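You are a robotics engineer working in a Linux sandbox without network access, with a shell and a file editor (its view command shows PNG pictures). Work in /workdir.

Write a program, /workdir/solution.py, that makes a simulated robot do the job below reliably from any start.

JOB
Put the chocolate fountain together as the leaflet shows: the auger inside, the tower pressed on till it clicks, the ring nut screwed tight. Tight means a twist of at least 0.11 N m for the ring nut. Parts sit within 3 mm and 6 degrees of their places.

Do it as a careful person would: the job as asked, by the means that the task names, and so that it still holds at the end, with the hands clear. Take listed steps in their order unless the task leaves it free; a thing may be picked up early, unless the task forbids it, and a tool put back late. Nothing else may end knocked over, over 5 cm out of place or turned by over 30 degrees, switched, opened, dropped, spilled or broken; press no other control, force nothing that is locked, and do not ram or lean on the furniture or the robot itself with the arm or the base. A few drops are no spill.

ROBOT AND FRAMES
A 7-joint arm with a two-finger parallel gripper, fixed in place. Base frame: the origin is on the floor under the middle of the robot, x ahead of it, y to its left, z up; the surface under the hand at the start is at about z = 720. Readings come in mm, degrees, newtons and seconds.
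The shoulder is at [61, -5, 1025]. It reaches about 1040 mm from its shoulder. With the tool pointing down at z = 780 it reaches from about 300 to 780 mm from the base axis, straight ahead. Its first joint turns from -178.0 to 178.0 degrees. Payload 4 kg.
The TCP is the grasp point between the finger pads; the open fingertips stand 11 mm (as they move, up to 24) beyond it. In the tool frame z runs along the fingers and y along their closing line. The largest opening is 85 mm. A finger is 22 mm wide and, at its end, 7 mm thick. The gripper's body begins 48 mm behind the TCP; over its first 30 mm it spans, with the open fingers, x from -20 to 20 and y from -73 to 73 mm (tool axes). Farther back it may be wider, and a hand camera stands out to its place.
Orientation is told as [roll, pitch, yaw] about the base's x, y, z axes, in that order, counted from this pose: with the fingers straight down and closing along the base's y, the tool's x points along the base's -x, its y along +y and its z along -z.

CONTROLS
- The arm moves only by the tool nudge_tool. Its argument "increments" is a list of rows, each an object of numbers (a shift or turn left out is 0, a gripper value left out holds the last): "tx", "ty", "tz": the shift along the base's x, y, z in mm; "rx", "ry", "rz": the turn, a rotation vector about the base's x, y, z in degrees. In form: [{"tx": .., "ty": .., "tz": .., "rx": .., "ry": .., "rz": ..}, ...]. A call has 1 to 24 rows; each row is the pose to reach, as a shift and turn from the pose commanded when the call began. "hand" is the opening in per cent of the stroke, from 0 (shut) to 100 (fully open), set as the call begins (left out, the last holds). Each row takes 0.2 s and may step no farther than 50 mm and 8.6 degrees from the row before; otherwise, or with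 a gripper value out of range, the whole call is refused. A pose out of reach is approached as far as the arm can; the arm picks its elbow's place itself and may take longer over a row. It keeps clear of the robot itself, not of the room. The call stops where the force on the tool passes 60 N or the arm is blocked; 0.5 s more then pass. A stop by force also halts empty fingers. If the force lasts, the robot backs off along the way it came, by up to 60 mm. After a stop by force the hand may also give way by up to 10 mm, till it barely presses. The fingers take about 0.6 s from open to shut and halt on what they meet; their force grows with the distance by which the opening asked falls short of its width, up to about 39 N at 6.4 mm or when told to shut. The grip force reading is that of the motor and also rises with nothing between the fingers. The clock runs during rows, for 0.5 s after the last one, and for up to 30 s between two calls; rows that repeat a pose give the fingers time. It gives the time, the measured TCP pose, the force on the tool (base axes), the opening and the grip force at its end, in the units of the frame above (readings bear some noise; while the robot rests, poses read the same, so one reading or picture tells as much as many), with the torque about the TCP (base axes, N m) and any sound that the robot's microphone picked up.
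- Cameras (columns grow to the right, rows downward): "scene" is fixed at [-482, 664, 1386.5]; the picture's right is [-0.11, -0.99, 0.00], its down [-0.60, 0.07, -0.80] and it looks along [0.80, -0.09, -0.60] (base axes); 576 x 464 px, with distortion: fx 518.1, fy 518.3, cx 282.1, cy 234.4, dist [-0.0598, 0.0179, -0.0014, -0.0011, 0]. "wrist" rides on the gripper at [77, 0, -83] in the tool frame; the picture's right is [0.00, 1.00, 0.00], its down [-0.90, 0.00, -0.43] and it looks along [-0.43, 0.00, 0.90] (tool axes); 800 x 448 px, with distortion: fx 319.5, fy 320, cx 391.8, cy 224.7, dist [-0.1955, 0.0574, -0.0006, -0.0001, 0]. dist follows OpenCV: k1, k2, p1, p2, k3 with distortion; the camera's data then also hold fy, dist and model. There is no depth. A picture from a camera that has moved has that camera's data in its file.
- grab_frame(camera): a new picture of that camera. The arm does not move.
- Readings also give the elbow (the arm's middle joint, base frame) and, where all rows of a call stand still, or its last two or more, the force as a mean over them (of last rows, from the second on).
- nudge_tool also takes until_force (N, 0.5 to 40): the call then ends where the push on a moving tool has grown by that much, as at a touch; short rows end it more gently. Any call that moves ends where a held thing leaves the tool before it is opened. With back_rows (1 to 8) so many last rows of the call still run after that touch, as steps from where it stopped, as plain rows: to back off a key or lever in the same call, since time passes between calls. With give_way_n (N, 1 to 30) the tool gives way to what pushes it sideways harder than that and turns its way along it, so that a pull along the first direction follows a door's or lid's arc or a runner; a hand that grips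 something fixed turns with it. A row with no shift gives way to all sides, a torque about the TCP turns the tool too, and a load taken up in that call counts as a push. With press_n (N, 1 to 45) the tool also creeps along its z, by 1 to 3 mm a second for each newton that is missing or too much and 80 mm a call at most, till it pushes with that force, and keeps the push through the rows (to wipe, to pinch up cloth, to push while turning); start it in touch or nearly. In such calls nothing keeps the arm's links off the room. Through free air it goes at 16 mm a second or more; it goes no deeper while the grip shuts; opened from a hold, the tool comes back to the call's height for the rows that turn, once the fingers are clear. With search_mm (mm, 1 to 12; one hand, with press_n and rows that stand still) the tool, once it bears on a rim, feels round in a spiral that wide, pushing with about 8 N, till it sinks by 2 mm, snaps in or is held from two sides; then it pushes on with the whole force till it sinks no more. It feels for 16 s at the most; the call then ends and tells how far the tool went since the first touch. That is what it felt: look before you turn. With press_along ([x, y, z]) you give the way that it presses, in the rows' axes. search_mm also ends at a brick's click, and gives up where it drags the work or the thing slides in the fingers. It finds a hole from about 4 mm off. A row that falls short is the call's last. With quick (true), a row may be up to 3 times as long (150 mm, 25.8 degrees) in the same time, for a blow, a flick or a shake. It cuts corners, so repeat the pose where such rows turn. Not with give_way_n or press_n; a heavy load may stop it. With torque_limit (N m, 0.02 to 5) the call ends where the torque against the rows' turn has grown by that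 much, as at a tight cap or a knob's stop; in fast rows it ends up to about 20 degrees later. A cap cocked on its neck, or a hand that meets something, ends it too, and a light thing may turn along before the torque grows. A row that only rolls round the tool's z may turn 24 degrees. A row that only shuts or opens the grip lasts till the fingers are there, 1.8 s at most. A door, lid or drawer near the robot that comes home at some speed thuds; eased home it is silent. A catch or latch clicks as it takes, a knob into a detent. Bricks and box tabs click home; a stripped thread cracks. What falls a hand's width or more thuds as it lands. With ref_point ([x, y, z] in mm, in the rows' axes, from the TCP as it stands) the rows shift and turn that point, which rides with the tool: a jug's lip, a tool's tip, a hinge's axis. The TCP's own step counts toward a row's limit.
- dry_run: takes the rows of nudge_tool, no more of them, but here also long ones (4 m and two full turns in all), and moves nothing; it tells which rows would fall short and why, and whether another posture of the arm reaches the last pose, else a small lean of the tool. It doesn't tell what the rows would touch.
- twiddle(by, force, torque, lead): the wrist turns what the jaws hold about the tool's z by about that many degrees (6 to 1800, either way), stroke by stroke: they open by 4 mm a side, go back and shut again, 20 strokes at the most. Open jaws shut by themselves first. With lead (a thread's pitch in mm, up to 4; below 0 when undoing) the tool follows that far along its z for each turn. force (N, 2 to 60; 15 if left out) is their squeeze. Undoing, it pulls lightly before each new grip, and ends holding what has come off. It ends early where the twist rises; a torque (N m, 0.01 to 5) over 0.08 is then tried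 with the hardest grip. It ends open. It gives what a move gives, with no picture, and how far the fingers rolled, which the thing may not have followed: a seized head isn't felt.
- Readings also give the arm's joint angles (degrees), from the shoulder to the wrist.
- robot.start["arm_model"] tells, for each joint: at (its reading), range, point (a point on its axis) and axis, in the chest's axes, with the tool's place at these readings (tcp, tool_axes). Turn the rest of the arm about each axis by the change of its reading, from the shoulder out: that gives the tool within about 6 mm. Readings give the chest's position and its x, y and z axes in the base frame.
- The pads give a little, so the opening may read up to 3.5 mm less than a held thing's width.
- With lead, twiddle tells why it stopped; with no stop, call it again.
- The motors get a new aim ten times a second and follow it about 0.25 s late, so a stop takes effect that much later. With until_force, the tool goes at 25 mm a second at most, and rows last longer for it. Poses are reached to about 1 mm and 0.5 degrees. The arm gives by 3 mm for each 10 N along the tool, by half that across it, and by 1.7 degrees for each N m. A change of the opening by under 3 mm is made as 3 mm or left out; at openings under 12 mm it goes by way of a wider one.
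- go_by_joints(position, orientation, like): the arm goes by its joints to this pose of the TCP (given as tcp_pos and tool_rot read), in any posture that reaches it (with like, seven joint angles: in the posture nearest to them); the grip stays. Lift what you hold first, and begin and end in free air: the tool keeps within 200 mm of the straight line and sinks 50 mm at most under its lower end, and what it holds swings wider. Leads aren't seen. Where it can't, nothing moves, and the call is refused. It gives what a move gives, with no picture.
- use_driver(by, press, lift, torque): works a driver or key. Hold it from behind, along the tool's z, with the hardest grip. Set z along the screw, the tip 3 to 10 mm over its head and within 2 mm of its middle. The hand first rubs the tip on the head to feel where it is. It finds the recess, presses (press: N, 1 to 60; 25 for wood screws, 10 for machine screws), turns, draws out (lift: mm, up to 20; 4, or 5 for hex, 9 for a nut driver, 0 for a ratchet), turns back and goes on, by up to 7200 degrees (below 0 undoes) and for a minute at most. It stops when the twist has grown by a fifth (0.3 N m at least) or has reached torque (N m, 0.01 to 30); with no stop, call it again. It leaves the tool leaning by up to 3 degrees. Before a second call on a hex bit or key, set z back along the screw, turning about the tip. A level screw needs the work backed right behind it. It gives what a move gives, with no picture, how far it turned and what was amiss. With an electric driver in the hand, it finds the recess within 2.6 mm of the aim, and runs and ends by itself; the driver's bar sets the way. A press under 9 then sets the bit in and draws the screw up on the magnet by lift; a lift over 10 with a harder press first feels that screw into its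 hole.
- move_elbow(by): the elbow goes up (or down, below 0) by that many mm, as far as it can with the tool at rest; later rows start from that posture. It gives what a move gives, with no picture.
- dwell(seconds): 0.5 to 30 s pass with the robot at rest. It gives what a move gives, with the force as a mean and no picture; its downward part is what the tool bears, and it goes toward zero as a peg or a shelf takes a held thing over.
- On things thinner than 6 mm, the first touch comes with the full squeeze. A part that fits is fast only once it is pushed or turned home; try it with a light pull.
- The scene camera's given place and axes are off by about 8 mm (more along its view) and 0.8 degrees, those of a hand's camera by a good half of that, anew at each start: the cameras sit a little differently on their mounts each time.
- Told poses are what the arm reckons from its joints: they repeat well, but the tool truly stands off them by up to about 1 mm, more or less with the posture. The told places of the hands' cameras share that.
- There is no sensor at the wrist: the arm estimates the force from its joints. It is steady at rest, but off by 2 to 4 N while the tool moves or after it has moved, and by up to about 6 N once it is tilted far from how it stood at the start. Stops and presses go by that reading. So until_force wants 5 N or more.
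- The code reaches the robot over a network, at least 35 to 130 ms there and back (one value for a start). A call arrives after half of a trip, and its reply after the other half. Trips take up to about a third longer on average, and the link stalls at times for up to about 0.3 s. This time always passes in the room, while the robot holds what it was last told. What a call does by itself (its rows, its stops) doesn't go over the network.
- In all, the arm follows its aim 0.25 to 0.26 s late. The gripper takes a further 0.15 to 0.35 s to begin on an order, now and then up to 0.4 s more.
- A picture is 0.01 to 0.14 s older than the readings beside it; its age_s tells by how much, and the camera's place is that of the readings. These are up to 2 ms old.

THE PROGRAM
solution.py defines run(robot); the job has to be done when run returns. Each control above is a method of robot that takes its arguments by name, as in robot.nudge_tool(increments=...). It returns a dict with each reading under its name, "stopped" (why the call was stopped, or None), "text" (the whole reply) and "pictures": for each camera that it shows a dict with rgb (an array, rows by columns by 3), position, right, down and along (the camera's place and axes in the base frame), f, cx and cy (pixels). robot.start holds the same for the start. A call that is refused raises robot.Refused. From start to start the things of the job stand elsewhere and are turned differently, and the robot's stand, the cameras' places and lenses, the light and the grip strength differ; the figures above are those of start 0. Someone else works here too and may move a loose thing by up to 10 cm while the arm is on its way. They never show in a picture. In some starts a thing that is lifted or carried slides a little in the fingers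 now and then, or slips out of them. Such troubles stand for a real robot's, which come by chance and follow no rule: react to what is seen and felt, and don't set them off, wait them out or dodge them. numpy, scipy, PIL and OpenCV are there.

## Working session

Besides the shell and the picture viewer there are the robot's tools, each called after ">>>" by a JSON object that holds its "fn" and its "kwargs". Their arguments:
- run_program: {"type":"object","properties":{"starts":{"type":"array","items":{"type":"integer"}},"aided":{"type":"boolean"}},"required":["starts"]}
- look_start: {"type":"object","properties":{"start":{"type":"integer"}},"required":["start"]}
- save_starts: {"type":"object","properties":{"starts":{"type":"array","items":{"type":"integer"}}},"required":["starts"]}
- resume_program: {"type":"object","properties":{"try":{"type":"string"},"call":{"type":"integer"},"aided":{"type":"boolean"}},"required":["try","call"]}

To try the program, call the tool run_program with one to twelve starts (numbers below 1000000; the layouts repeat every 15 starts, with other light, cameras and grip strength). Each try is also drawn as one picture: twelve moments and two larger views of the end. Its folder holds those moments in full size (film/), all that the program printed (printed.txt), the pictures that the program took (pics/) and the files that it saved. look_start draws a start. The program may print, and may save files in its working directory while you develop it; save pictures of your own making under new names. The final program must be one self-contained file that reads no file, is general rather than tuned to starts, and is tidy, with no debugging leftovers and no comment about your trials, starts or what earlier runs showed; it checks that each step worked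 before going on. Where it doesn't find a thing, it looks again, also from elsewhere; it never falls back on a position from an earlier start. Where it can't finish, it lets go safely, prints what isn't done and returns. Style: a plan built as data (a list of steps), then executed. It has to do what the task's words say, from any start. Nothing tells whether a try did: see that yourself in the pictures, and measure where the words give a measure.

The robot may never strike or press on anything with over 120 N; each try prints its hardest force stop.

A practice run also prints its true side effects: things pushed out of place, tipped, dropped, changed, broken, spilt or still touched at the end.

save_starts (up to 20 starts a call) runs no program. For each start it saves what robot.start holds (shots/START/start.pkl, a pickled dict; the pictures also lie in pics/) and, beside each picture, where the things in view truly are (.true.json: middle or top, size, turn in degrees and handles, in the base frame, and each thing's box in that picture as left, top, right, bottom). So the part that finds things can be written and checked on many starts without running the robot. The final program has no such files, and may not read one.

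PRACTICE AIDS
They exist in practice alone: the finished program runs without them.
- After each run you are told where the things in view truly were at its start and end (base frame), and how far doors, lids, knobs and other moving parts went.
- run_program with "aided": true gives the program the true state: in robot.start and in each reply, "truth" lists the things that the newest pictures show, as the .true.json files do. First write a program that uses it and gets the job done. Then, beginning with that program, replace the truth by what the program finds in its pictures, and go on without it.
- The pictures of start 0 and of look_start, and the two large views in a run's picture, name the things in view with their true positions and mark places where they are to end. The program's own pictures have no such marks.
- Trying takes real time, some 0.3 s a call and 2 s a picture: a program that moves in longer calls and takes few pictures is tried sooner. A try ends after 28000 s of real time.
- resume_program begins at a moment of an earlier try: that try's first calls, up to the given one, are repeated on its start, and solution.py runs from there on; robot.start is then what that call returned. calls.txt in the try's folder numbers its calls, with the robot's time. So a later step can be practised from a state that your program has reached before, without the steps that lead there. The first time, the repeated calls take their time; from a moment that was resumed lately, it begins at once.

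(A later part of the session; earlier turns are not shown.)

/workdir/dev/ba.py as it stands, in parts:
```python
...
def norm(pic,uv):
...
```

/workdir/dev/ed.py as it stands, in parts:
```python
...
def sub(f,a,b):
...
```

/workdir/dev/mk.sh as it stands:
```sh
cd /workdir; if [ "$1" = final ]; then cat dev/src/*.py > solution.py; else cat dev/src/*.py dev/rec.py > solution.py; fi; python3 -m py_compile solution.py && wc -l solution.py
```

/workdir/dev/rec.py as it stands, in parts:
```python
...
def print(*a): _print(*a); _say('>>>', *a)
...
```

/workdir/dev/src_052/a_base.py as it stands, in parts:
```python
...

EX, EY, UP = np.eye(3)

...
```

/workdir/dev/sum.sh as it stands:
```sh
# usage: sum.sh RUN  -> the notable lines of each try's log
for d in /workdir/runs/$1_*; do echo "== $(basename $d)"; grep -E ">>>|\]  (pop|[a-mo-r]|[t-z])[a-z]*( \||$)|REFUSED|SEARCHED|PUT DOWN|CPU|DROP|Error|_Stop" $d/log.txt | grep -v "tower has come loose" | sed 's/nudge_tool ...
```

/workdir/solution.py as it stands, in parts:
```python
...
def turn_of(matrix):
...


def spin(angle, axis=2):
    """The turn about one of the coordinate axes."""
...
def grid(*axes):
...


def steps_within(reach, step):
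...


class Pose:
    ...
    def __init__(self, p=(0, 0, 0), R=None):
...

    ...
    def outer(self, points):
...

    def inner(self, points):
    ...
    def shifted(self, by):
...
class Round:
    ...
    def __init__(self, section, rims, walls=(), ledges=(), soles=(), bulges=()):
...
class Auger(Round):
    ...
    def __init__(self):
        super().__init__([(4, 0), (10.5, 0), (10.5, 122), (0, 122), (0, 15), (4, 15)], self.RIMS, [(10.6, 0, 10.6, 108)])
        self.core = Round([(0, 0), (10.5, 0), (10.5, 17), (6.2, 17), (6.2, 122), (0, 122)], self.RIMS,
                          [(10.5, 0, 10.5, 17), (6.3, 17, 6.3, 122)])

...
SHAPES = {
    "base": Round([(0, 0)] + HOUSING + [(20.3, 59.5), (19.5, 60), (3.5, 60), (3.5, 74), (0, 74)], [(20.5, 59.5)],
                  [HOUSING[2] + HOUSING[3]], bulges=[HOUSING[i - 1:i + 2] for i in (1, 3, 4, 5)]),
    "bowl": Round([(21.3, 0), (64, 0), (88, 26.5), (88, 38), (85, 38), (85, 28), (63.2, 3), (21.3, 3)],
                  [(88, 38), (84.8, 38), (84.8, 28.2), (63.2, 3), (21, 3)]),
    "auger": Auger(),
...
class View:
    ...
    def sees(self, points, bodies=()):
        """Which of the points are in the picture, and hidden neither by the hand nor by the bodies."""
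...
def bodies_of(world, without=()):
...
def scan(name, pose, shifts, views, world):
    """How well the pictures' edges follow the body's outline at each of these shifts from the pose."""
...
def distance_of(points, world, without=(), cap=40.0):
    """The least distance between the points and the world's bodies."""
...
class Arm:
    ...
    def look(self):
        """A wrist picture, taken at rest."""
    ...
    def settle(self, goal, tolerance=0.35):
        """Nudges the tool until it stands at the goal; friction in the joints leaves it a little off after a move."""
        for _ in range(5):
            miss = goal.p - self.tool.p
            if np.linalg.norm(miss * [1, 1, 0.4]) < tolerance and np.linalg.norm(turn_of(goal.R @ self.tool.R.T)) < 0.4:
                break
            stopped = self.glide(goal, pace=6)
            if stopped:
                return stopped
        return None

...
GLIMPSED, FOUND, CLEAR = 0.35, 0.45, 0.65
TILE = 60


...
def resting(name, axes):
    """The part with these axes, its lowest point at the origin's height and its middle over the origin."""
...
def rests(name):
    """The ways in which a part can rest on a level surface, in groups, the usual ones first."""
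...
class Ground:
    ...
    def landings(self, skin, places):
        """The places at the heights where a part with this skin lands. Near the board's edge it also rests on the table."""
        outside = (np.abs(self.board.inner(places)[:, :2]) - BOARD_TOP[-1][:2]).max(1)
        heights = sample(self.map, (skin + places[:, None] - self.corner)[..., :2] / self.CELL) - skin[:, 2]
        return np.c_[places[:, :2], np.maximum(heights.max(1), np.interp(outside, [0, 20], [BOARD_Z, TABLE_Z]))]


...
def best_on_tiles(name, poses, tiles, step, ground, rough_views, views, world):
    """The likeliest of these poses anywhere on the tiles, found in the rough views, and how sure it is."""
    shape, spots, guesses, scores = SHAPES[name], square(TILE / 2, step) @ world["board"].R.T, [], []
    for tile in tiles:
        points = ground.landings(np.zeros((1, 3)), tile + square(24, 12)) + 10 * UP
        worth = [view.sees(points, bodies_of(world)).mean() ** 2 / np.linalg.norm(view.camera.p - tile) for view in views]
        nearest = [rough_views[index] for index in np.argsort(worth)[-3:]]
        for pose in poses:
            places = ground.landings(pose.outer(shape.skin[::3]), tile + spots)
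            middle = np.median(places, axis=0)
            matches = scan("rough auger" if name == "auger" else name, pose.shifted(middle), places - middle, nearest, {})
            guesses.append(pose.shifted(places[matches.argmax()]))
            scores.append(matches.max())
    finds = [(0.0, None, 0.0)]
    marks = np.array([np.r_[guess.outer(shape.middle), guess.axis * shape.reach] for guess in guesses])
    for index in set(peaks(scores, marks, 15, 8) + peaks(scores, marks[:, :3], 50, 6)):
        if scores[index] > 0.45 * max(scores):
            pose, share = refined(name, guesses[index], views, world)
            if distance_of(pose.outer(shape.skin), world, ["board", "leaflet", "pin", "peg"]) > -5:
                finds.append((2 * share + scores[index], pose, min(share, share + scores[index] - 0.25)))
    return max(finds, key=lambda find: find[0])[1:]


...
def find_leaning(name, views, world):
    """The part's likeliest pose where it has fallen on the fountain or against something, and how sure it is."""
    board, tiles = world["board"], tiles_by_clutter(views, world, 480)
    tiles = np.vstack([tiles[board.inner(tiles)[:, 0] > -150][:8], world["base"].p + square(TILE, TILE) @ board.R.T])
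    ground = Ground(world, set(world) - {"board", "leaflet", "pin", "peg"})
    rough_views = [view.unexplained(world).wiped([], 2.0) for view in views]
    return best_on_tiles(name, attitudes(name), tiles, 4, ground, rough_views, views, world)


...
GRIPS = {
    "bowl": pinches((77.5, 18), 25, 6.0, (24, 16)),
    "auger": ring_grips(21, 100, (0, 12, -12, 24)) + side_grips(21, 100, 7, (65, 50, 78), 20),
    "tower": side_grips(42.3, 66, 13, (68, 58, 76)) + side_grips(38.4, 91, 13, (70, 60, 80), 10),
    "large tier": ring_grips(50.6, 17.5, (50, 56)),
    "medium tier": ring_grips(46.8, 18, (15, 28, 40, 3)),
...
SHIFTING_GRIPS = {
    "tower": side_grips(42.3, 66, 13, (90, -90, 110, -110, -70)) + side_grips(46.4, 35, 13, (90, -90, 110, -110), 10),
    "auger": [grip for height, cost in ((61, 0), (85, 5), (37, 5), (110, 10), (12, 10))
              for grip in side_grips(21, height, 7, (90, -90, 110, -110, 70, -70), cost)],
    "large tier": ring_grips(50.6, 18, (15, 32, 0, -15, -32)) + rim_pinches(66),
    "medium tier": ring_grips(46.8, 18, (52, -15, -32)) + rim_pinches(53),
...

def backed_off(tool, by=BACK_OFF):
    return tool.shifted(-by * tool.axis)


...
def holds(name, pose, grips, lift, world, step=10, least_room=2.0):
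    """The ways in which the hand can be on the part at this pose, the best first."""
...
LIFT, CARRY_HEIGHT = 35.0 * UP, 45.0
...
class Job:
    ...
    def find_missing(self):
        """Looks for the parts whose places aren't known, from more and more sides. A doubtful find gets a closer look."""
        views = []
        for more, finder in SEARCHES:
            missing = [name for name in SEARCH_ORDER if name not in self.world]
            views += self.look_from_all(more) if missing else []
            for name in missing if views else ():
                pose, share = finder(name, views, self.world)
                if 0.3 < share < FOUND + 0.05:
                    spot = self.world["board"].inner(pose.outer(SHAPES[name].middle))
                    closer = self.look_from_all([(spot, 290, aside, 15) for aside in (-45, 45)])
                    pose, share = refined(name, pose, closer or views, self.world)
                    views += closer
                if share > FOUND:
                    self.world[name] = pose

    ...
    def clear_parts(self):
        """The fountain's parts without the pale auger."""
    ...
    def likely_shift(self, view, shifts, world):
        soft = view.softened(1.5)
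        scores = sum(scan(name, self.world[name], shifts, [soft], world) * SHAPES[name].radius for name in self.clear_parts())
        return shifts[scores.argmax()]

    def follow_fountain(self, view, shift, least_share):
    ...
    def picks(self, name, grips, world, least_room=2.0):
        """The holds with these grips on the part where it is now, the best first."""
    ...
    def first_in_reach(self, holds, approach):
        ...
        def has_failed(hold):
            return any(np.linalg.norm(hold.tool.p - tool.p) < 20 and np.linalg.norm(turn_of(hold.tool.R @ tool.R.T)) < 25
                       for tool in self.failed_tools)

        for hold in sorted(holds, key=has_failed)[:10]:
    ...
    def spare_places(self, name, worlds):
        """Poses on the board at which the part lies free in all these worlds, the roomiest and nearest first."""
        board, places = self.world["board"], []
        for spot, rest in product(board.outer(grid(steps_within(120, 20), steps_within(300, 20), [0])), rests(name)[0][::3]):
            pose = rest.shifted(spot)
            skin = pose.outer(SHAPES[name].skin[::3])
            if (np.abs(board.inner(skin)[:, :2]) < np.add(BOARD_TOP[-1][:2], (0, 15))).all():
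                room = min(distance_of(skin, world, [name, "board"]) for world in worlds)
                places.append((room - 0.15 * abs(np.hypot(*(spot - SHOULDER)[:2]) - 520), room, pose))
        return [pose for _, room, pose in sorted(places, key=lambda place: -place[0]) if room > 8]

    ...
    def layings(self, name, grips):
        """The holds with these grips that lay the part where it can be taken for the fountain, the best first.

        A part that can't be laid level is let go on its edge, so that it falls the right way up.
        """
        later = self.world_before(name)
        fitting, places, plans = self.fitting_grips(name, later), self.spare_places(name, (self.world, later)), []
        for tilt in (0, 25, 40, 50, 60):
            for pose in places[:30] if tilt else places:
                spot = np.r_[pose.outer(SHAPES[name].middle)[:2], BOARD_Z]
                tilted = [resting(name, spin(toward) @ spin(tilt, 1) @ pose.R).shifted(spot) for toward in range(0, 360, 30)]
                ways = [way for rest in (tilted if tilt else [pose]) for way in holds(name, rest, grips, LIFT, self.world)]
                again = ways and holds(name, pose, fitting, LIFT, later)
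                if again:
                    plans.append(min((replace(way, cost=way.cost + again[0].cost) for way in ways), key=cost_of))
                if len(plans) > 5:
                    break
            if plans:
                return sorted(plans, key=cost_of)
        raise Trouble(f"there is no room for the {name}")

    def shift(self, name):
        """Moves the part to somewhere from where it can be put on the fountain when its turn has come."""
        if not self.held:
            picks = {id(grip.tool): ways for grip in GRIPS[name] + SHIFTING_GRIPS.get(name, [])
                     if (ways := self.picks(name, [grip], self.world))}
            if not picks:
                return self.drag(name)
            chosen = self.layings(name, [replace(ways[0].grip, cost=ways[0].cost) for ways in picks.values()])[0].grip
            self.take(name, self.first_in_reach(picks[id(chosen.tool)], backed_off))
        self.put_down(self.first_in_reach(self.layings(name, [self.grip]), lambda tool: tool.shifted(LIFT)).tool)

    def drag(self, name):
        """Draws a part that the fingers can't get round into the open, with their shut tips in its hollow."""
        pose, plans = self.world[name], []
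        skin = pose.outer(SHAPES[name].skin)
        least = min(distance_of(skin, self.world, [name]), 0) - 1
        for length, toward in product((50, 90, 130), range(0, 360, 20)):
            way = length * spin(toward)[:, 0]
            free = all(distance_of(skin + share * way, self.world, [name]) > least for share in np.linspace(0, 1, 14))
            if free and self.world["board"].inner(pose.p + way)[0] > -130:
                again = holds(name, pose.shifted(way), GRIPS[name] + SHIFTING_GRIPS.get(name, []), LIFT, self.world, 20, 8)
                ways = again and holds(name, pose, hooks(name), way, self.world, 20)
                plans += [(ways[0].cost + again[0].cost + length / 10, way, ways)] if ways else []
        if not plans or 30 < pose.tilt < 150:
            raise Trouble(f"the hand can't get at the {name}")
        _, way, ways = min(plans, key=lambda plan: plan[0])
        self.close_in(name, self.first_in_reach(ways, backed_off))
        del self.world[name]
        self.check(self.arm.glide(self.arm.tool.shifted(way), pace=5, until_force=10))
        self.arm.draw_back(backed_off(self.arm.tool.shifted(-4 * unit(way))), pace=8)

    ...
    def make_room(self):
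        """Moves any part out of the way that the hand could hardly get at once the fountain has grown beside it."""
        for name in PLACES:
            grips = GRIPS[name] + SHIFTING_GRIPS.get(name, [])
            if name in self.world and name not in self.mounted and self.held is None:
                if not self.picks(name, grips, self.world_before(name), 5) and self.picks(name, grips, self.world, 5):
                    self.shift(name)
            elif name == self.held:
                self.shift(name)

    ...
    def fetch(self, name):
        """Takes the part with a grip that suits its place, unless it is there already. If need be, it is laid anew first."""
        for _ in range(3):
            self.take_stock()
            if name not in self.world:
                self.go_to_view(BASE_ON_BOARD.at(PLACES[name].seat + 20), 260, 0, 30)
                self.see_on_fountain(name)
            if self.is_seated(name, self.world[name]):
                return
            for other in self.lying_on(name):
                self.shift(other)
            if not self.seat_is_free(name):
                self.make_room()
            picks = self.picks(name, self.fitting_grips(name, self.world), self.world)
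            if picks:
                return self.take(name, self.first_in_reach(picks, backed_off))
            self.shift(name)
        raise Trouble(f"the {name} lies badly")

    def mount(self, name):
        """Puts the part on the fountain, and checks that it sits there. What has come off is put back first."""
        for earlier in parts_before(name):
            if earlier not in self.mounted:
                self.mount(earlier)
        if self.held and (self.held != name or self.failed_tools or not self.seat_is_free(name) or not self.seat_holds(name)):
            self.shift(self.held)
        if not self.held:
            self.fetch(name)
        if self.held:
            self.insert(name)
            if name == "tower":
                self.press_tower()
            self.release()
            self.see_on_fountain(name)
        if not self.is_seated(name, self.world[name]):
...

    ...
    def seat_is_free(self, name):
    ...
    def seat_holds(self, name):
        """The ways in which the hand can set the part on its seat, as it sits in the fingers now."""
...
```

```bash
cd /workdir; cat dev/src/c_vision.py; sh dev/mk.sh final; awk 'length>120{print FILENAME": "FNR": "length}' dev/src/*.py; python3 -m pyflakes solution.py 2>&1 | head
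```

```text
# ---------------------------------------------------------------- pictures

def sample(image, pixels):
    """The image's values at these pixels; zero outside of it."""
    flat = pixels.reshape(-1, 2).astype(np.float32)
    padded = np.pad(flat, ((0, 1024 - len(flat) % 1024), (0, 0))).reshape(-1, 1024, 2)
    values = cv2.remap(image, padded, None, cv2.INTER_LINEAR)
    return values.reshape((-1,) + image.shape[2:])[:len(flat)].reshape(pixels.shape[:-1] + image.shape[2:])


def doubled(normals):
    """A direction without its sign, as the vector of twice its angle."""
    return np.stack([normals[..., 0] ** 2 - normals[..., 1] ** 2, 2 * normals[..., 0] * normals[..., 1]], -1)


class View:
    """A picture, its camera, and the colours and edges in it. Covers are the parts of the hand in view."""

    def __init__(self, picture, mount=Pose(), covers=()):
        axes = np.array([picture["right"], picture["down"], picture["along"]]).T
        self.told = Pose(picture["position"], Rotation.from_matrix(axes).as_matrix())
        self.covers = list(covers)
        self.place(mount, np.zeros(3))
        self.focal, self.centre = (float(picture["f"]), float(picture["fy"])), (float(picture["cx"]), float(picture["cy"]))
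        self.distortion = [float(value) for value in picture["dist"]]
        self.size = np.array(picture["rgb"].shape[1::-1])
        red, green, blue = np.moveaxis(np.log(picture["rgb"].astype(np.float32) + 20), 2, 0)
        light = 0.35 * red + 0.5 * green + 0.15 * blue
        self.pinkness = cv2.GaussianBlur(red + blue - 2 * green, None, 1.0)
        self.green = cv2.GaussianBlur(green - red, None, 2.0) > 0.25
        self.edges = self._edges(np.dstack([light, 2.5 * (red - green), 0.8 * (green - blue)]))
        strength = np.linalg.norm(self.edges, axis=2, keepdims=True)
        self.faint = float(max(3.5 * np.percentile(strength, 35), 0.025))
        self.outline = cv2.resize(self.edges * strength / (strength ** 2 + self.faint ** 2), tuple(self.size),
                                  interpolation=cv2.INTER_AREA)

    def place(self, mount, drift):
        """Corrects the camera's told pose by how it sits on its mount, and by the arm's error at this posture."""
        self.mount, self.drift, self.camera = mount, drift, (self.told @ mount).shifted(drift)

    @staticmethod
    def _edges(channels):
        """At twice the resolution: each edge's doubled normal, as long as the edge is strong."""
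        large = cv2.GaussianBlur(cv2.resize(channels, None, fx=2, fy=2, interpolation=cv2.INTER_CUBIC), None, 1.0)
        large[..., 1:] = cv2.GaussianBlur(large[..., 1:], None, 1.2)
        slopes = np.stack([cv2.Scharr(large, -1, *order, scale=1 / 16) for order in ((1, 0), (0, 1))], -1)
        tensor = doubled(slopes).sum(2)
        return tensor / np.sqrt(np.linalg.norm(tensor, axis=2, keepdims=True) + 1e-9)

    def project(self, points, shifts=None):
        """The pixels of these points; with shifts, one set of them for each shift."""
        local = np.moveaxis(self.camera.inner(points), -1, 0)
        if shifts is not None:
            local = np.float32(local)[:, None] + np.float32(shifts @ self.camera.R).T[..., None]
        x, y = local[:2] / np.maximum(local[2], 1.0)
        k1, k2, p1, p2, k3 = self.distortion
        rr = np.minimum(x * x + y * y, 3.5)
        scale = 1 + rr * (k1 + rr * (k2 + rr * k3)) + 2 * (p1 * y + p2 * x)
        return np.stack([self.centre[0] + self.focal[0] * (x * scale + p2 * rr),
                         self.centre[1] + self.focal[1] * (y * scale + p1 * rr)], -1)

    def wiped(self, bodies, blur):
        """A copy of the view for a rough search: its outline is softer, and blank where no part can be.

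        That is on the hand, on these bodies and on anything green.
        """
        blank = self.green.astype(np.uint8)
        for shape, pose in bodies + self.covers:
            points = pose.outer(shape.skin)
            points = points[self.camera.inner(points)[:, 2] > 10]
            if len(points):
                cv2.fillConvexPoly(blank, cv2.convexHull(self.project(points).round().astype(np.int32)), 1)
        view = self.softened(blur, cv2.dilate(blank, np.ones((7, 7)))[..., None] == 0)
        view.covers = []
        return view

    def unexplained(self, world):
        """A copy of the view without the edges that the world's bodies account for."""
        known = np.zeros_like(self.outline)
        for name, pose in world.items():
            points, normals, _ = self.trace(SHAPES[name], pose, bodies_of(world, [name]), 2)
            for pixel, direction in zip(self.project(points).round().astype(int).tolist(), doubled(normals).tolist()):
                cv2.circle(known, pixel, 2, direction, -1)
        view = copy(self)
        view.outline = self.outline * ((unit(self.outline) * known).sum(2, keepdims=True) < 0.7)
        return view

    def softened(self, blur, kept=True):
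        view = copy(self)
        view.outline = cv2.GaussianBlur(self.outline * kept, None, blur)
        return view

    def sees(self, points, bodies=()):
        """Which of the points are in the picture, and hidden neither by the hand nor by the bodies."""
        pixels = self.project(points)
        seen = (pixels > 3).all(1) & (pixels < self.size - 4).all(1) & (self.camera.inner(points)[:, 2] > 20)
        for shape, pose in list(bodies) + self.covers:
            if seen.any():
                seen[seen] = ~shape.hides(pose.inner(points[seen]), pose.inner(self.camera.p))
        return seen

    def trace(self, shape, pose, bodies, pixels_apart):
        """The visible points of a body's edges, their normals in the picture, and their share of its outline."""
        eye = pose.inner(self.camera.p)
        spacing = max(pixels_apart * np.linalg.norm(eye - shape.middle) / self.focal[0], 1.0)
        points, tangents = shape.edges(eye, spacing)
        facing = ~shape.hides(points, eye)
        points, tangents = pose.outer(points[facing]), tangents[facing] @ pose.R.T
        seen = self.sees(points, bodies)
        points, tangents = points[seen], tangents[seen]
        along = unit(self.project(points + 0.1 * tangents) - self.project(points))
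        return points, np.c_[along[:, 1], -along[:, 0]], seen.sum() / max(len(seen), 1)

    def snap(self, pixels, normals, reach):
        """How far along its normal the likeliest edge lies from each pixel, and how clear that edge is."""
        offsets = steps_within(1.5 * reach + 0.5, 0.25)
        lines = pixels[:, None] + offsets[:, None] * normals[:, None]
        edges = sample(self.edges, 2 * lines + 0.5)
        length = np.linalg.norm(edges, axis=2) + 1e-9
        profile = length * np.maximum((edges * doubled(normals)[:, None]).sum(2) / length, 0) ** 3
        before, here, after = profile[:, :-2], profile[:, 1:-1], profile[:, 2:]
        clarity = np.where((here > before) & (here >= after), here ** 2 / (here ** 2 + self.faint ** 2), 0)
        best = np.arange(len(pixels)), (clarity * here ** 0.3 * np.exp(-0.5 * (offsets[1:-1] / reach) ** 2)).argmax(1)
        vertex = (after - before)[best] / (2 * (2 * here - before - after)[best] + 1e-9)
        return offsets[1:-1][best[1]] + 0.25 * np.clip(vertex, -1, 1), clarity[best]


def bodies_of(world, without=()):
    return [(SHAPES[name], pose) for name, pose in world.items() if name not in without]


def scan(name, pose, shifts, views, world):
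    """How well the pictures' edges follow the body's outline at each of these shifts from the pose."""
    total, weight = np.zeros(len(shifts)), 0.3
    for view in views:
        points, normals, share = view.trace(SHAPES[name], pose, bodies_of(world, [name]), 5)
        if share > 0.2:
            found = sample(view.outline, view.project(points, shifts)).reshape(len(shifts), -1)
            total += share * found @ np.float32(doubled(normals)).ravel() / len(points)
            weight += share
    return total / weight


def support(name, pose, views, world):
    """The share of the body's visible outline that lies on edges, and how much of the outline is in view."""
    total = weight = 0.0
    for view in views:
        points, normals, share = view.trace(SHAPES[name], pose, bodies_of(world, [name]), 3)
        if share > 0.1:
            offsets, clarity = view.snap(view.project(points), normals, 1.0)
            expected = SHAPES[name].plainness(pose.inner(view.camera.p))
            total += share * np.mean(clarity * np.exp(-0.5 * (offsets / 0.8) ** 2)) / expected
            weight += share
    return total / max(weight, 1e-6), weight


def fit(world, slacks, views, reach=2.5, axes=np.eye(3), drift=0.0, remount=False):
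    """Moves the bodies named in slacks onto the pictures' edges, and returns the world with their new poses.

    A slack tells how far a body may be off: three shifts along the axes, then three turns about them.
    With drift, each camera may be off by about so much too; with remount, so may their common mount.
    """
    world, names = dict(world), list(slacks)
    first_view, first_mount = 6 * len(names), 6 * len(names) + 3 * len(views)
    slack = np.r_[np.ravel([slacks[name] for name in names]), [drift] * 3 * len(views),
                  remount * np.repeat([5, 0.7], 3)] + 1e-4
    moved = np.r_[np.zeros(first_view), np.ravel([view.drift for view in views]) * (drift > 0), np.zeros(6)]
    for width in np.geomspace(reach, 0.8, 5):
        rows, misses, weights = [np.zeros((0, len(slack)))], [[]], [[]]
        for (i, name), (k, view) in product(enumerate(names), enumerate(views)):
            pose, camera = world[name], view.camera
            points, normals, share = view.trace(SHAPES[name], pose, bodies_of(world, [name]), 3)
            if share < 0.05:
                continue
            pixels = view.project(points)
            offsets, clarity = view.snap(pixels, normals, width)
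            slope = np.einsum("dpc,pc->pd", view.project(points + 0.1 * np.eye(3)[:, None]) - pixels, normals) / 0.1
            row = np.zeros((len(points), len(slack)))
            row[:, 6 * i:6 * i + 3] = slope @ axes
            row[:, 6 * i + 3:6 * i + 6] = np.radians(np.cross(points - pose.outer(SHAPES[name].middle), slope)) @ axes
            row[:, first_view + 3 * k:first_view + 3 * k + 3] = -slope
            row[:, first_mount:] = -np.c_[slope @ camera.R, np.radians(np.cross(points - camera.p, slope)) @ camera.R]
            rows.append(row)
            misses.append(offsets)
            weights.append(clarity)
        rows, misses, weights = np.vstack(rows), np.concatenate(misses), np.concatenate(weights)
        step = np.zeros(len(slack))
        for scale in np.array([1, 0.7, 0.5, 0.5]) * width:
            weighted = rows.T * (weights / (1 + ((rows @ step - misses) / scale) ** 2) ** 2)
            step = np.linalg.solve(weighted @ rows + np.diag(slack ** -2), weighted @ misses - moved * slack ** -2)
        moved += step
        for name, change in zip(names, step[:first_view].reshape(-1, 6)):
            middle = world[name].outer(SHAPES[name].middle)
            world[name] = world[name].turned(turn(axes @ change[3:]), middle).shifted(axes @ change[:3])
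        for view, change in zip(views, step[first_view:first_mount].reshape(-1, 3)):
            view.place(view.mount @ Pose(step[-6:-3], turn(step[-3:])), view.drift + change)
    return world
1929 solution.py
dev/src/b_shapes.py: 100: 121
dev/src/c_vision.py: 26: 123
dev/src/f_find.py: 116: 124
dev/src/f_find.py: 194: 122
dev/src/f_find.py: 199: 122
dev/src/h_job.py: 164: 122
dev/src/h_job.py: 246: 126
dev/src/h_job.py: 331: 121
dev/src/h_job.py: 381: 125
dev/src/h_job.py: 403: 125
dev/src/h_job.py: 404: 123
dev/src/h_job.py: 434: 123
dev/src/h_job.py: 470: 125
dev/src/h_job.py: 493: 126
python3.13: No module named pyflakes
```

```bash
cd /workdir; export OMP_NUM_THREADS=1; cat > /tmp/e.py <<'E'
exec(open('dev/ed.py').read())
sub(B,'''        super().__init__([(4, 0), (10.5, 0), (10.5, 122), (0, 122), (0, 15), (4, 15)], self.RIMS, [(10.6, 0, 10.6, 108)])
''','''        envelope = [(4, 0), (10.5, 0), (10.5, 122), (0, 122), (0, 15), (4, 15)]
        super().__init__(envelope, self.RIMS, [(10.6, 0, 10.6, 108)])
''')
sub(C,'''        self.focal, self.centre = (float(picture["f"]), float(picture["fy"])), (float(picture["cx"]), float(picture["cy"]))
''','''        self.focal = float(picture["f"]), float(picture["fy"])
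        self.centre = float(picture["cx"]), float(picture["cy"])
''')
sub(F,'''"""The places at the heights where a part with this skin lands. Near the board's edge it also rests on the table."""''','''"""The places at the heights where a part with this skin lands. Off the board's edge it sinks to the table."""''')
sub(F,'''        worth = [view.sees(points, bodies_of(world)).mean() ** 2 / np.linalg.norm(view.camera.p - tile) for view in views]
''','''        worth = [view.sees(points, bodies_of(world)).mean() ** 2 / np.linalg.norm(view.camera.p - tile)
                 for view in views]
''')
sub(F,'''            matches = scan("rough auger" if name == "auger" else name, pose.shifted(middle), places - middle, nearest, {})
''','''            matches = scan(sketch, pose.shifted(middle), places - middle, nearest, {})
''')
sub(F,'''    for tile in tiles:
        points = ground''','''    sketch = "rough auger" if name == "auger" else name
    for tile in tiles:
        points = ground''')
sub(F,'''            if distance_of(pose.outer(shape.skin), world, ["board", "leaflet", "pin", "peg"]) > -5:
''','''            on_table = world["board"].inner(pose.outer(shape.middle))[0] > TABLE_FRONT
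            if on_table and distance_of(pose.outer(shape.skin), world, FIXTURES) > -5:
''')
sub(F,'''set(world) - {"board", "leaflet", "pin", "peg"})''','''set(world) - FIXTURES)''')
sub(F,'''TILE = 60
''','''FIXTURES = {"board", "leaflet", "pin", "peg"}
TILE, TABLE_FRONT = 60, -188
''')
sub(H,'''"""Looks for the parts whose places aren't known, from more and more sides. A doubtful find gets a closer look."""''','''"""Looks for the parts that are missing, from more and more sides. A doubtful find gets a closer look."""''')
sub(H,'''        scores = sum(scan(name, self.world[name], shifts, [soft], world) * SHAPES[name].radius for name in self.clear_parts())
''','''        scores = sum(scan(name, self.world[name], shifts, [soft], world) * SHAPES[name].radius
                     for name in self.clear_parts())
''')
sub(H,'''            return any(np.linalg.norm(hold.tool.p - tool.p) < 20 and np.linalg.norm(turn_of(hold.tool.R @ tool.R.T)) < 25
                       for tool in self.failed_tools)
''','''            return any(np.linalg.norm(hold.tool.p - tool.p) < 20 and angle_from(hold.tool, tool) < 25
                       for tool in self.failed_tools)
''')
sub(E,'''np.linalg.norm(turn_of(goal.R @ self.tool.R.T)) < 0.4''','''angle_from(goal, self.tool) < 0.4''')
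open(A,'a').write('''

def angle_from(a, b):
    """By how much one pose is turned from the other."""
    return float(np.linalg.norm(turn_of(a.R @ b.R.T)))
''')
sub(H,'''        for spot, rest in product(board.outer(grid(steps_within(120, 20), steps_within(300, 20), [0])), rests(name)[0][::3]):
''','''        spots = board.outer(grid(steps_within(120, 20), steps_within(300, 20), [0]))
        for spot, rest in product(spots, rests(name)[0][::3]):
''')
sub(H,'''                tilted = [resting(name, spin(toward) @ spin(tilt, 1) @ pose.R).shifted(spot) for toward in range(0, 360, 30)]
                ways = [way for rest in (tilted if tilt else [pose]) for way in holds(name, rest, grips, LIFT, self.world)]
''','''                turns = [spin(toward) @ spin(tilt, 1) @ pose.R for toward in range(0, 360, 30)]
                poses = [resting(name, axes).shifted(spot) for axes in turns] if tilt else [pose]
                ways = [way for rest in poses for way in holds(name, rest, grips, LIFT, self.world)]
''')
sub(H,'''                again = holds(name, pose.shifted(way), GRIPS[name] + SHIFTING_GRIPS.get(name, []), LIFT, self.world, 20, 8)''','''                again = holds(name, pose.shifted(way), all_grips(name), LIFT, self.world, 20, 8)''')
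sub(H,'''            picks = {id(grip.tool): ways for grip in GRIPS[name] + SHIFTING_GRIPS.get(name, [])
                     if (ways := self.picks(name, [grip], self.world))}''','''            picks = {id(grip.tool): ways for grip in all_grips(name) if (ways := self.picks(name, [grip], self.world))}''')
sub(H,'''            grips = GRIPS[name] + SHIFTING_GRIPS.get(name, [])
''','''            grips = all_grips(name)
''')
sub(G,'''def backed_off(tool''','''def all_grips(name):
    return GRIPS[name] + SHIFTING_GRIPS.get(name, [])


def backed_off(tool''')
sub(H,'''"""Takes the part with a grip that suits its place, unless it is there already. If need be, it is laid anew first."""''','''"""Takes the part with a grip that suits its place, unless it is there. If need be, it is laid anew first."""''')
sub(H,'''        if self.held and (self.held != name or self.failed_tools or not self.seat_is_free(name) or not self.seat_holds(name)):
            self.shift(self.held)
''','''        ready = self.held == name and not self.failed_tools and self.seat_is_free(name) and self.seat_holds(name)
        if self.held and not ready:
            self.shift(self.held)
''')
E
python3 /tmp/e.py; sh dev/mk.sh final; awk 'length>120{print FILENAME": "FNR": "length}' dev/src/*.py; python3 - <<'E'
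import ast,re
s=open('/workdir/solution.py').read(); t=ast.parse(s)
names=set()
for n in ast.walk(t):
    if isinstance(n,(ast.FunctionDef,ast.ClassDef)): names.add(n.name)
    if isinstance(n,ast.Name) and isinstance(n.ctx,ast.Store): names.add(n.id)
    if isinstance(n,ast.alias): names.add(n.asname or n.name)
    if isinstance(n,ast.arg): names.add(n.arg)
print([n for n in names if len(re.findall(r'\b'+re.escape(n)+r'\b',s))<2])
E
cp -r dev/src dev/src_057; sh dev/mk.sh
```

```text
1947 solution.py
['__matmul__', 'EY']
2016 solution.py
```

```bash
cd /workdir; sed -i 's/^EX, EY, UP = np.eye(3)/EX, _, UP = np.eye(3)/' dev/src/a_base.py; sh dev/mk.sh
```

```text
2016 solution.py
```

>>> {"fn": "run_program", "kwargs": {"starts": [77,78,79,80,81,82,83,84,85,86], "aided": true}}

```text
start 77: the program ran to its end; ended at 962 s after 567 calls; force stops 0; side effects: none; picture: runs/058_start77/film.png
truly, at the start (base frame, mm): crown middle [426.0, 480.0, 725.0], turned 155.0 degrees; fountain bowl middle [575.0, 325.0, 745.0], turned -90.0 degrees; auger middle [620.0, -30.0, 787.0], turned -91.0 degrees; large tier middle [429.0, -167.0, 739.0], turned 44.0 degrees; medium tier middle [445.0, 240.0, 739.0], turned -90.0 degrees; small tier middle [426.0, 47.0, 739.0], turned -173.0 degrees; fountain tower middle [590.0, -77.0, 748.0], turned 95.0 degrees; ring nut middle [688.0, -244.0, 731.0], turned -43.0 degrees; fountain base middle [575.0, 120.0, 763.0], turned -90.0 degrees; chocolate fountain kit board middle [530.0, 120.0, 730.0], turned -90.0 degrees
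truly, at the end (base frame, mm): crown middle [575.0, 120.0, 912.0], turned 94.0 degrees; fountain bowl middle [575.0, 120.0, 797.0], turned -129.0 degrees; auger middle [575.0, 120.0, 847.0], turned -81.0 degrees; large tier middle [575.0, 121.0, 834.0], turned 83.0 degrees; medium tier middle [575.0, 120.0, 860.0], turned -112.0 degrees; small tier middle [575.0, 120.0, 886.0], turned -166.0 degrees; fountain tower middle [575.0, 120.0, 854.0], turned 169.0 degrees; ring nut middle [575.0, 120.0, 921.0], turned -81.0 degrees; fountain base middle [575.0, 120.0, 763.0], turned -90.0 degrees; chocolate fountain kit board middle [530.0, 120.0, 730.0], turned -90.0 degrees
screw the ring nut tight: the tower has come loose
screw the ring nut tight: the tower has come loose
The fountain is put together.

start 78: the program ran to its end; ended at 1197 s after 603 calls; force stops 0; side effects: none; picture: runs/058_start78/film.png
truly, at the start (base frame, mm): crown middle [-5.0, 730.0, 731.0], turned -94.0 degrees; fountain bowl middle [142.0, 813.0, 745.0], turned -45.0 degrees; auger middle [424.0, 594.0, 787.0], turned -45.0 degrees; large tier middle [445.0, 405.0, 739.0], turned -161.0 degrees; medium tier middle [110.0, 661.0, 739.0], turned -45.0 degrees; small tier middle [269.0, 452.0, 739.0], turned 110.0 degrees; fountain tower middle [507.0, 563.0, 748.0], turned -55.0 degrees; ring nut middle [385.0, 529.0, 737.0], turned 75.0 degrees; chocolate fountain kit board middle [255.0, 636.0, 730.0], turned -45.0 degrees; fountain base middle [287.0, 668.0, 763.0], turned -45.0 degrees
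truly, at the end (base frame, mm): crown middle [286.0, 670.0, 912.0], turned 150.0 degrees; fountain bowl middle [287.0, 669.0, 797.0], turned -51.0 degrees; auger middle [286.0, 669.0, 847.0], turned -33.0 degrees; large tier middle [287.0, 669.0, 834.0], turned -123.0 degrees; medium tier middle [286.0, 669.0, 860.0], turned -151.0 degrees; small tier middle [286.0, 670.0, 886.0], turned 154.0 degrees; fountain tower middle [286.0, 669.0, 854.0], turned 148.0 degrees; ring nut middle [286.0, 669.0, 921.0], turned -47.0 degrees; fountain base middle [286.0, 669.0, 763.0], turned -45.0 degrees; chocolate fountain kit board middle [255.0, 637.0, 730.0], turned -45.0 degrees
screw the ring nut tight: the tower has come loose
The fountain is put together.

start 79: the program ran to its end; ended at 1027 s after 594 calls; force stops 0; side effects: none; picture: runs/058_start79/film.png
truly, at the start (base frame, mm): crown middle [496.0, 509.0, 729.0], turned 110.0 degrees; fountain bowl middle [675.0, 375.0, 745.0], turned -90.0 degrees; auger middle [720.0, 20.0, 787.0], turned -89.0 degrees; large tier middle [526.0, -158.0, 738.0], turned -73.0 degrees; medium tier middle [545.0, 290.0, 739.0], turned -90.0 degrees; small tier middle [497.0, 129.0, 739.0], turned -67.0 degrees; fountain tower middle [768.0, 10.0, 747.0], turned 112.0 degrees; ring nut middle [735.0, -126.0, 737.0], turned 90.0 degrees
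truly, at the end (base frame, mm): crown middle [676.0, 169.0, 912.0], turned -106.0 degrees; fountain bowl middle [675.0, 170.0, 797.0], turned -123.0 degrees; auger middle [675.0, 170.0, 847.0], turned -70.0 degrees; large tier middle [676.0, 170.0, 834.0], turned -175.0 degrees; medium tier middle [675.0, 169.0, 860.0], turned 71.0 degrees; small tier middle [675.0, 170.0, 886.0], turned 177.0 degrees; fountain tower middle [675.0, 170.0, 854.0], turned 101.0 degrees; ring nut middle [675.0, 170.0, 921.0], turned -72.0 degrees; fountain base middle [675.0, 170.0, 763.0], turned -90.0 degrees; chocolate fountain kit board middle [630.0, 170.0, 730.0], turned -90.0 degrees
slide the small tier down the tower: the small tier has left the fingers
screw the ring nut tight: the tower has come loose
The fountain is put together.

start 80: the program ran to its end; ended at 964 s after 558 calls; force stops 0; side effects: none; picture: runs/058_start80/film.png
truly, at the start (base frame, mm): crown middle [436.0, 473.0, 731.0], turned -171.0 degrees; fountain bowl middle [621.0, 379.0, 745.0], turned -13.0 degrees; auger middle [620.0, 20.0, 787.0], turned -90.0 degrees; large tier middle [408.0, -83.0, 739.0], turned -85.0 degrees; medium tier middle [445.0, 290.0, 739.0], turned -90.0 degrees; small tier middle [436.0, 97.0, 739.0], turned -21.0 degrees; fountain tower middle [556.0, -118.0, 748.0], turned 9.0 degrees; ring nut middle [590.0, -30.0, 737.0], turned 169.0 degrees; fountain base middle [575.0, 170.0, 763.0], turned -90.0 degrees; chocolate fountain kit board middle [530.0, 170.0, 730.0], turned -90.0 degrees
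truly, at the end (base frame, mm): crown middle [575.0, 171.0, 912.0], turned -34.0 degrees; fountain bowl middle [575.0, 170.0, 797.0], turned -1.0 degrees; auger middle [575.0, 170.0, 847.0], turned -70.0 degrees; large tier middle [575.0, 171.0, 834.0], turned 117.0 degrees; medium tier middle [575.0, 170.0, 860.0], turned 81.0 degrees; small tier middle [575.0, 170.0, 886.0], turned -150.0 degrees; fountain tower middle [575.0, 170.0, 854.0], turned 131.0 degrees; ring nut middle [575.0, 170.0, 921.0], turned -18.0 degrees; fountain base middle [575.0, 170.0, 763.0], turned -90.0 degrees; chocolate fountain kit board middle [530.0, 170.0, 730.0], turned -90.0 degrees
put the crown on: the crown has left the fingers
screw the ring nut tight: the tower has come loose
The fountain is put together.

start 81: the program ran to its end; ended at 916 s after 526 calls; force stops 0; side effects: none; picture: runs/058_start81/film.png
truly, at the start (base frame, mm): crown middle [17.0, 585.0, 731.0], turned 138.0 degrees; fountain bowl middle [177.0, 636.0, 745.0], turned -45.0 degrees; auger middle [460.0, 417.0, 787.0], turned -45.0 degrees; large tier middle [397.0, 282.0, 739.0], turned -175.0 degrees; medium tier middle [145.0, 484.0, 739.0], turned -45.0 degrees; small tier middle [212.0, 356.0, 739.0], turned -114.0 degrees; fountain tower middle [607.0, 214.0, 742.0], turned -142.0 degrees; ring nut middle [623.0, 331.0, 735.0], turned 146.0 degrees; fountain base middle [322.0, 491.0, 763.0], turned -45.0 degrees; chocolate fountain kit board middle [290.0, 460.0, 730.0], turned -45.0 degrees
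truly, at the end (base frame, mm): crown middle [323.0, 492.0, 912.0], turned 29.0 degrees; fountain bowl middle [322.0, 492.0, 797.0], turned -80.0 degrees; auger middle [322.0, 492.0, 847.0], turned -30.0 degrees; large tier middle [323.0, 492.0, 834.0], turned 109.0 degrees; medium tier middle [322.0, 492.0, 860.0], turned -132.0 degrees; small tier middle [322.0, 491.0, 886.0], turned -168.0 degrees; fountain tower middle [322.0, 492.0, 854.0], turned 84.0 degrees; ring nut middle [322.0, 492.0, 921.0], turned 83.0 degrees; fountain base middle [322.0, 492.0, 763.0], turned -45.0 degrees; chocolate fountain kit board middle [290.0, 460.0, 730.0], turned -45.0 degrees
screw the ring nut tight: the tower has come loose
The fountain is put together.

start 82: the program ran to its end; ended at 896 s after 507 calls; force stops 0; side effects: none; picture: runs/058_start82/film.png
truly, at the start (base frame, mm): crown middle [59.0, 618.0, 729.0], turned 78.0 degrees; fountain bowl middle [283.0, 672.0, 745.0], turned -45.0 degrees; auger middle [566.0, 452.0, 787.0], turned -45.0 degrees; large tier middle [554.0, 283.0, 739.0], turned -133.0 degrees; medium tier middle [251.0, 520.0, 739.0], turned -45.0 degrees; small tier middle [391.0, 353.0, 739.0], turned -35.0 degrees; fountain tower middle [656.0, 504.0, 742.0], turned 47.0 degrees; ring nut middle [313.0, 405.0, 737.0], turned -53.0 degrees; fountain base middle [428.0, 527.0, 763.0], turned -45.0 degrees; chocolate fountain kit board middle [396.0, 495.0, 730.0], turned -45.0 degrees
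truly, at the end (base frame, mm): crown middle [428.0, 527.0, 912.0], turned -92.0 degrees; fountain bowl middle [428.0, 527.0, 797.0], turned -69.0 degrees; auger middle [428.0, 527.0, 847.0], turned -30.0 degrees; large tier middle [428.0, 527.0, 834.0], turned -113.0 degrees; medium tier middle [428.0, 526.0, 860.0], turned -164.0 degrees; small tier middle [428.0, 526.0, 886.0], turned -75.0 degrees; fountain tower middle [428.0, 527.0, 854.0], turned -133.0 degrees; ring nut middle [428.0, 527.0, 921.0], turned -153.0 degrees; fountain base middle [428.0, 527.0, 763.0], turned -45.0 degrees; chocolate fountain kit board middle [396.0, 495.0, 730.0], turned -45.0 degrees
screw the ring nut tight: the tower has come loose
The fountain is put together.

start 83: the program ran to its end; ended at 885 s after 492 calls; force stops 0; side effects: none; picture: runs/058_start83/film.png
truly, at the start (base frame, mm): crown middle [372.0, 481.0, 729.0], turned -162.0 degrees; fountain bowl middle [616.0, 360.0, 745.0], turned -174.0 degrees; auger middle [620.0, 20.0, 787.0], turned -90.0 degrees; large tier middle [463.0, -101.0, 739.0], turned -177.0 degrees; medium tier middle [445.0, 290.0, 739.0], turned -90.0 degrees; small tier middle [402.0, 127.0, 739.0], turned 48.0 degrees; fountain tower middle [596.0, -62.0, 747.0], turned -56.0 degrees; ring nut middle [691.0, 12.0, 735.0], turned 159.0 degrees; fountain base middle [575.0, 170.0, 763.0], turned -90.0 degrees; chocolate fountain kit board middle [530.0, 170.0, 730.0], turned -90.0 degrees
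truly, at the end (base frame, mm): crown middle [575.0, 170.0, 912.0], turned 87.0 degrees; fountain bowl middle [575.0, 170.0, 797.0], turned 146.0 degrees; auger middle [575.0, 170.0, 847.0], turned -70.0 degrees; large tier middle [576.0, 170.0, 834.0], turned -147.0 degrees; medium tier middle [575.0, 169.0, 860.0], turned -108.0 degrees; small tier middle [576.0, 170.0, 886.0], turned -3.0 degrees; fountain tower middle [575.0, 170.0, 854.0], turned 103.0 degrees; ring nut middle [575.0, 170.0, 921.0], turned 107.0 degrees; fountain base middle [575.0, 170.0, 763.0], turned -90.0 degrees; chocolate fountain kit board middle [530.0, 170.0, 730.0], turned -90.0 degrees
The fountain is put together.

start 84: the program ran to its end; ended at 824 s after 481 calls; force stops 0; side effects: none; picture: runs/058_start84/film.png
truly, at the start (base frame, mm): crown middle [86.0, 605.0, 731.0], turned 155.0 degrees; fountain bowl middle [248.0, 636.0, 745.0], turned -45.0 degrees; auger middle [530.0, 417.0, 787.0], turned -45.0 degrees; large tier middle [475.0, 204.0, 739.0], turned 12.0 degrees; medium tier middle [216.0, 484.0, 739.0], turned -45.0 degrees; small tier middle [371.0, 322.0, 739.0], turned -45.0 degrees; fountain tower middle [630.0, 376.0, 748.0], turned -54.0 degrees; ring nut middle [239.0, 375.0, 737.0], turned -68.0 degrees; chocolate fountain kit board middle [361.0, 460.0, 730.0], turned -45.0 degrees; fountain base middle [393.0, 491.0, 763.0], turned -45.0 degrees
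truly, at the end (base frame, mm): crown middle [393.0, 491.0, 912.0], turned 114.0 degrees; fountain bowl middle [393.0, 492.0, 797.0], turned -79.0 degrees; auger middle [393.0, 491.0, 847.0], turned -30.0 degrees; large tier middle [393.0, 491.0, 833.0], turned 59.0 degrees; medium tier middle [393.0, 492.0, 859.0], turned -88.0 degrees; small tier middle [393.0, 492.0, 885.0], turned -78.0 degrees; fountain tower middle [393.0, 491.0, 854.0], turned 154.0 degrees; ring nut middle [393.0, 491.0, 921.0], turned -175.0 degrees; fountain base middle [393.0, 491.0, 763.0], turned -45.0 degrees; chocolate fountain kit board middle [361.0, 460.0, 730.0], turned -45.0 degrees
The fountain is put together.

start 85: the program ran to its end; ended at 805 s after 467 calls; force stops 0; side effects: none; picture: runs/058_start85/film.png
truly, at the start (base frame, mm): crown middle [453.0, 503.0, 731.0], turned -62.0 degrees; fountain bowl middle [625.0, 425.0, 745.0], turned -90.0 degrees; auger middle [670.0, 70.0, 787.0], turned -90.0 degrees; large tier middle [479.0, -91.0, 738.0], turned -137.0 degrees; medium tier middle [495.0, 340.0, 739.0], turned -90.0 degrees; small tier middle [444.0, 150.0, 739.0], turned 121.0 degrees; fountain tower middle [676.0, 16.0, 748.0], turned 8.0 degrees; ring nut middle [744.0, 197.0, 734.0], turned -96.0 degrees
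truly, at the end (base frame, mm): crown middle [625.0, 221.0, 912.0], turned -116.0 degrees; fountain bowl middle [625.0, 221.0, 797.0], turned -122.0 degrees; auger middle [625.0, 221.0, 847.0], turned -81.0 degrees; large tier middle [625.0, 220.0, 833.0], turned -111.0 degrees; medium tier middle [625.0, 221.0, 859.0], turned -159.0 degrees; small tier middle [625.0, 221.0, 885.0], turned 134.0 degrees; fountain tower middle [625.0, 221.0, 854.0], turned 170.0 degrees; ring nut middle [625.0, 221.0, 921.0], turned 53.0 degrees; fountain base middle [625.0, 220.0, 763.0], turned -90.0 degrees; chocolate fountain kit board middle [580.0, 220.0, 730.0], turned -90.0 degrees
The fountain is put together.

start 86: the program ran to its end; ended at 975 s after 578 calls; force stops 0; side effects: none; picture: runs/058_start86/film.png
truly, at the start (base frame, mm): crown middle [11.0, 728.0, 725.0], turned 15.0 degrees; fountain bowl middle [212.0, 672.0, 745.0], turned -45.0 degrees; auger middle [495.0, 453.0, 787.0], turned -45.0 degrees; large tier middle [444.0, 249.0, 739.0], turned 63.0 degrees; medium tier middle [180.0, 520.0, 739.0], turned -45.0 degrees; small tier middle [336.0, 357.0, 739.0], turned -45.0 degrees; fountain tower middle [546.0, 481.0, 748.0], turned 75.0 degrees; ring nut middle [492.0, 555.0, 735.0], turned 172.0 degrees; fountain base middle [357.0, 527.0, 763.0], turned -45.0 degrees; chocolate fountain kit board middle [325.0, 495.0, 730.0], turned -45.0 degrees
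truly, at the end (base frame, mm): crown middle [358.0, 528.0, 912.0], turned 174.0 degrees; fountain bowl middle [358.0, 527.0, 797.0], turned -41.0 degrees; auger middle [357.0, 527.0, 847.0], turned -30.0 degrees; large tier middle [357.0, 526.0, 834.0], turned -114.0 degrees; medium tier middle [357.0, 527.0, 860.0], turned 156.0 degrees; small tier middle [358.0, 527.0, 886.0], turned 115.0 degrees; fountain tower middle [357.0, 527.0, 854.0], turned -36.0 degrees; ring nut middle [357.0, 527.0, 921.0], turned -17.0 degrees; fountain base middle [357.0, 527.0, 763.0], turned -45.0 degrees; chocolate fountain kit board middle [325.0, 495.0, 730.0], turned -45.0 degrees
set the ring nut on its thread: the ring nut has to be taken another way
screw the ring nut tight: the tower has come loose
The fountain is put together.
```

```bash
cd /workdir; export OMP_NUM_THREADS=1; python3 - <<'E'
import pickle,glob
for d in sorted(glob.glob('runs/058_*')):
    log,S=pickle.load(open(d+'/snaps.pkl','rb'))
    tw=[r for n,k,r in log if n=='twiddle' and not isinstance(r,str)]
    F=max(sum(x*x for x in r['ft_force'])**.5 for n,k,r in log if not isinstance(r,str) and 'ft_force' in r)
    print(d[-2:],len(tw),'maxF %.0f'%F,tw[-1]['stopped'][:150], tw[-1].get('heard'))
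print(tw[-1]['text'][:900])
E
sh dev/sum.sh 058 8 | grep -v "put together"; sh dev/mk.sh final; cp solution.py dev/final_058.py
```

```text
77 7 maxF 22 the twist at the wrist rose to the torque asked for None
78 11 maxF 25 the twist at the wrist rose to the torque asked for None
79 8 maxF 24 the twist at the wrist rose to the torque asked for None
80 8 maxF 25 the twist at the wrist rose to the torque asked for None
81 6 maxF 24 the twist at the wrist rose to the torque asked for None
82 5 maxF 22 the twist at the wrist rose to the torque asked for None
83 7 maxF 19 the twist at the wrist rose to the torque asked for None
84 5 maxF 21 the twist at the wrist rose to the torque asked for None
85 4 maxF 19 the twist at the wrist rose to the torque asked for None
86 6 maxF 23 the twist at the wrist rose to the torque asked for None
time: 945.4
tcp_pos: [357.2, 527.5, 943.2]
tool_rot: [-0.3, -0.3, -105.4]
ft_force: [0.3, -0.8, -0.2]
mean force: [0.24, -0.73, -0.21]
torque: [0.11, 0.04, -0.03]
finger_gap: 58.7
grip_force: 0.0
joint angles: [57.8, 45.8, -5.9, 56.6, 4.1, 78.1, 11.8]
elbow: [224.9, 252.3, 1319.1]
chest position: [0.0, -0.0, 1024.7]
chest axes: [[1.0, 0.0, 0.0], [0.0, 1.0, 0.0], [0.0, 0.0, 1.0]]
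fingers rolled: 60.0
strokes: 3
stopped: the twist at the wrist rose to the torque asked for
== 058_start77
[567 p84 962s] CPU 134 s
== 058_start78
[104 p22 202s] PUT DOWN tower [354.5 464.8 757.5]
[128 p28 245s] SEARCHED {'tower': ([366.0, 425.0, 749.0], 94)}
[603 p93 1196s] CPU 153 s
== 058_start79
[273 p42 448s] >>> the small tier has left the fingers
[287 p46 472s] SEARCHED {'small tier': ([496.0, 125.0, 740.0], 1)}
[594 p90 1027s] CPU 136 s
== 058_start80
[304 p49 500s] >>> the crown has left the fingers
[317 p53 516s] SEARCHED {'crown': ([513.0, 334.0, 733.0], 2)}
[558 p88 964s] CPU 133 s
== 058_start81
[526 p81 916s] CPU 160 s
== 058_start82
[507 p75 895s] CPU 124 s
== 058_start83
[105 p22 198s] PUT DOWN tower [458.2 409.  758.4]
[492 p80 885s] CPU 128 s
== 058_start84
[481 p74 824s] CPU 123 s
== 058_start85
[39 p9 110s] PUT DOWN ring nut [562.   82.7 759.4]
[467 p74 805s] CPU 145 s
== 058_start86
[379 p59 584s] >>> the ring nut has to be taken another way
[578 p85 975s] CPU 139 s
1947 solution.py
```

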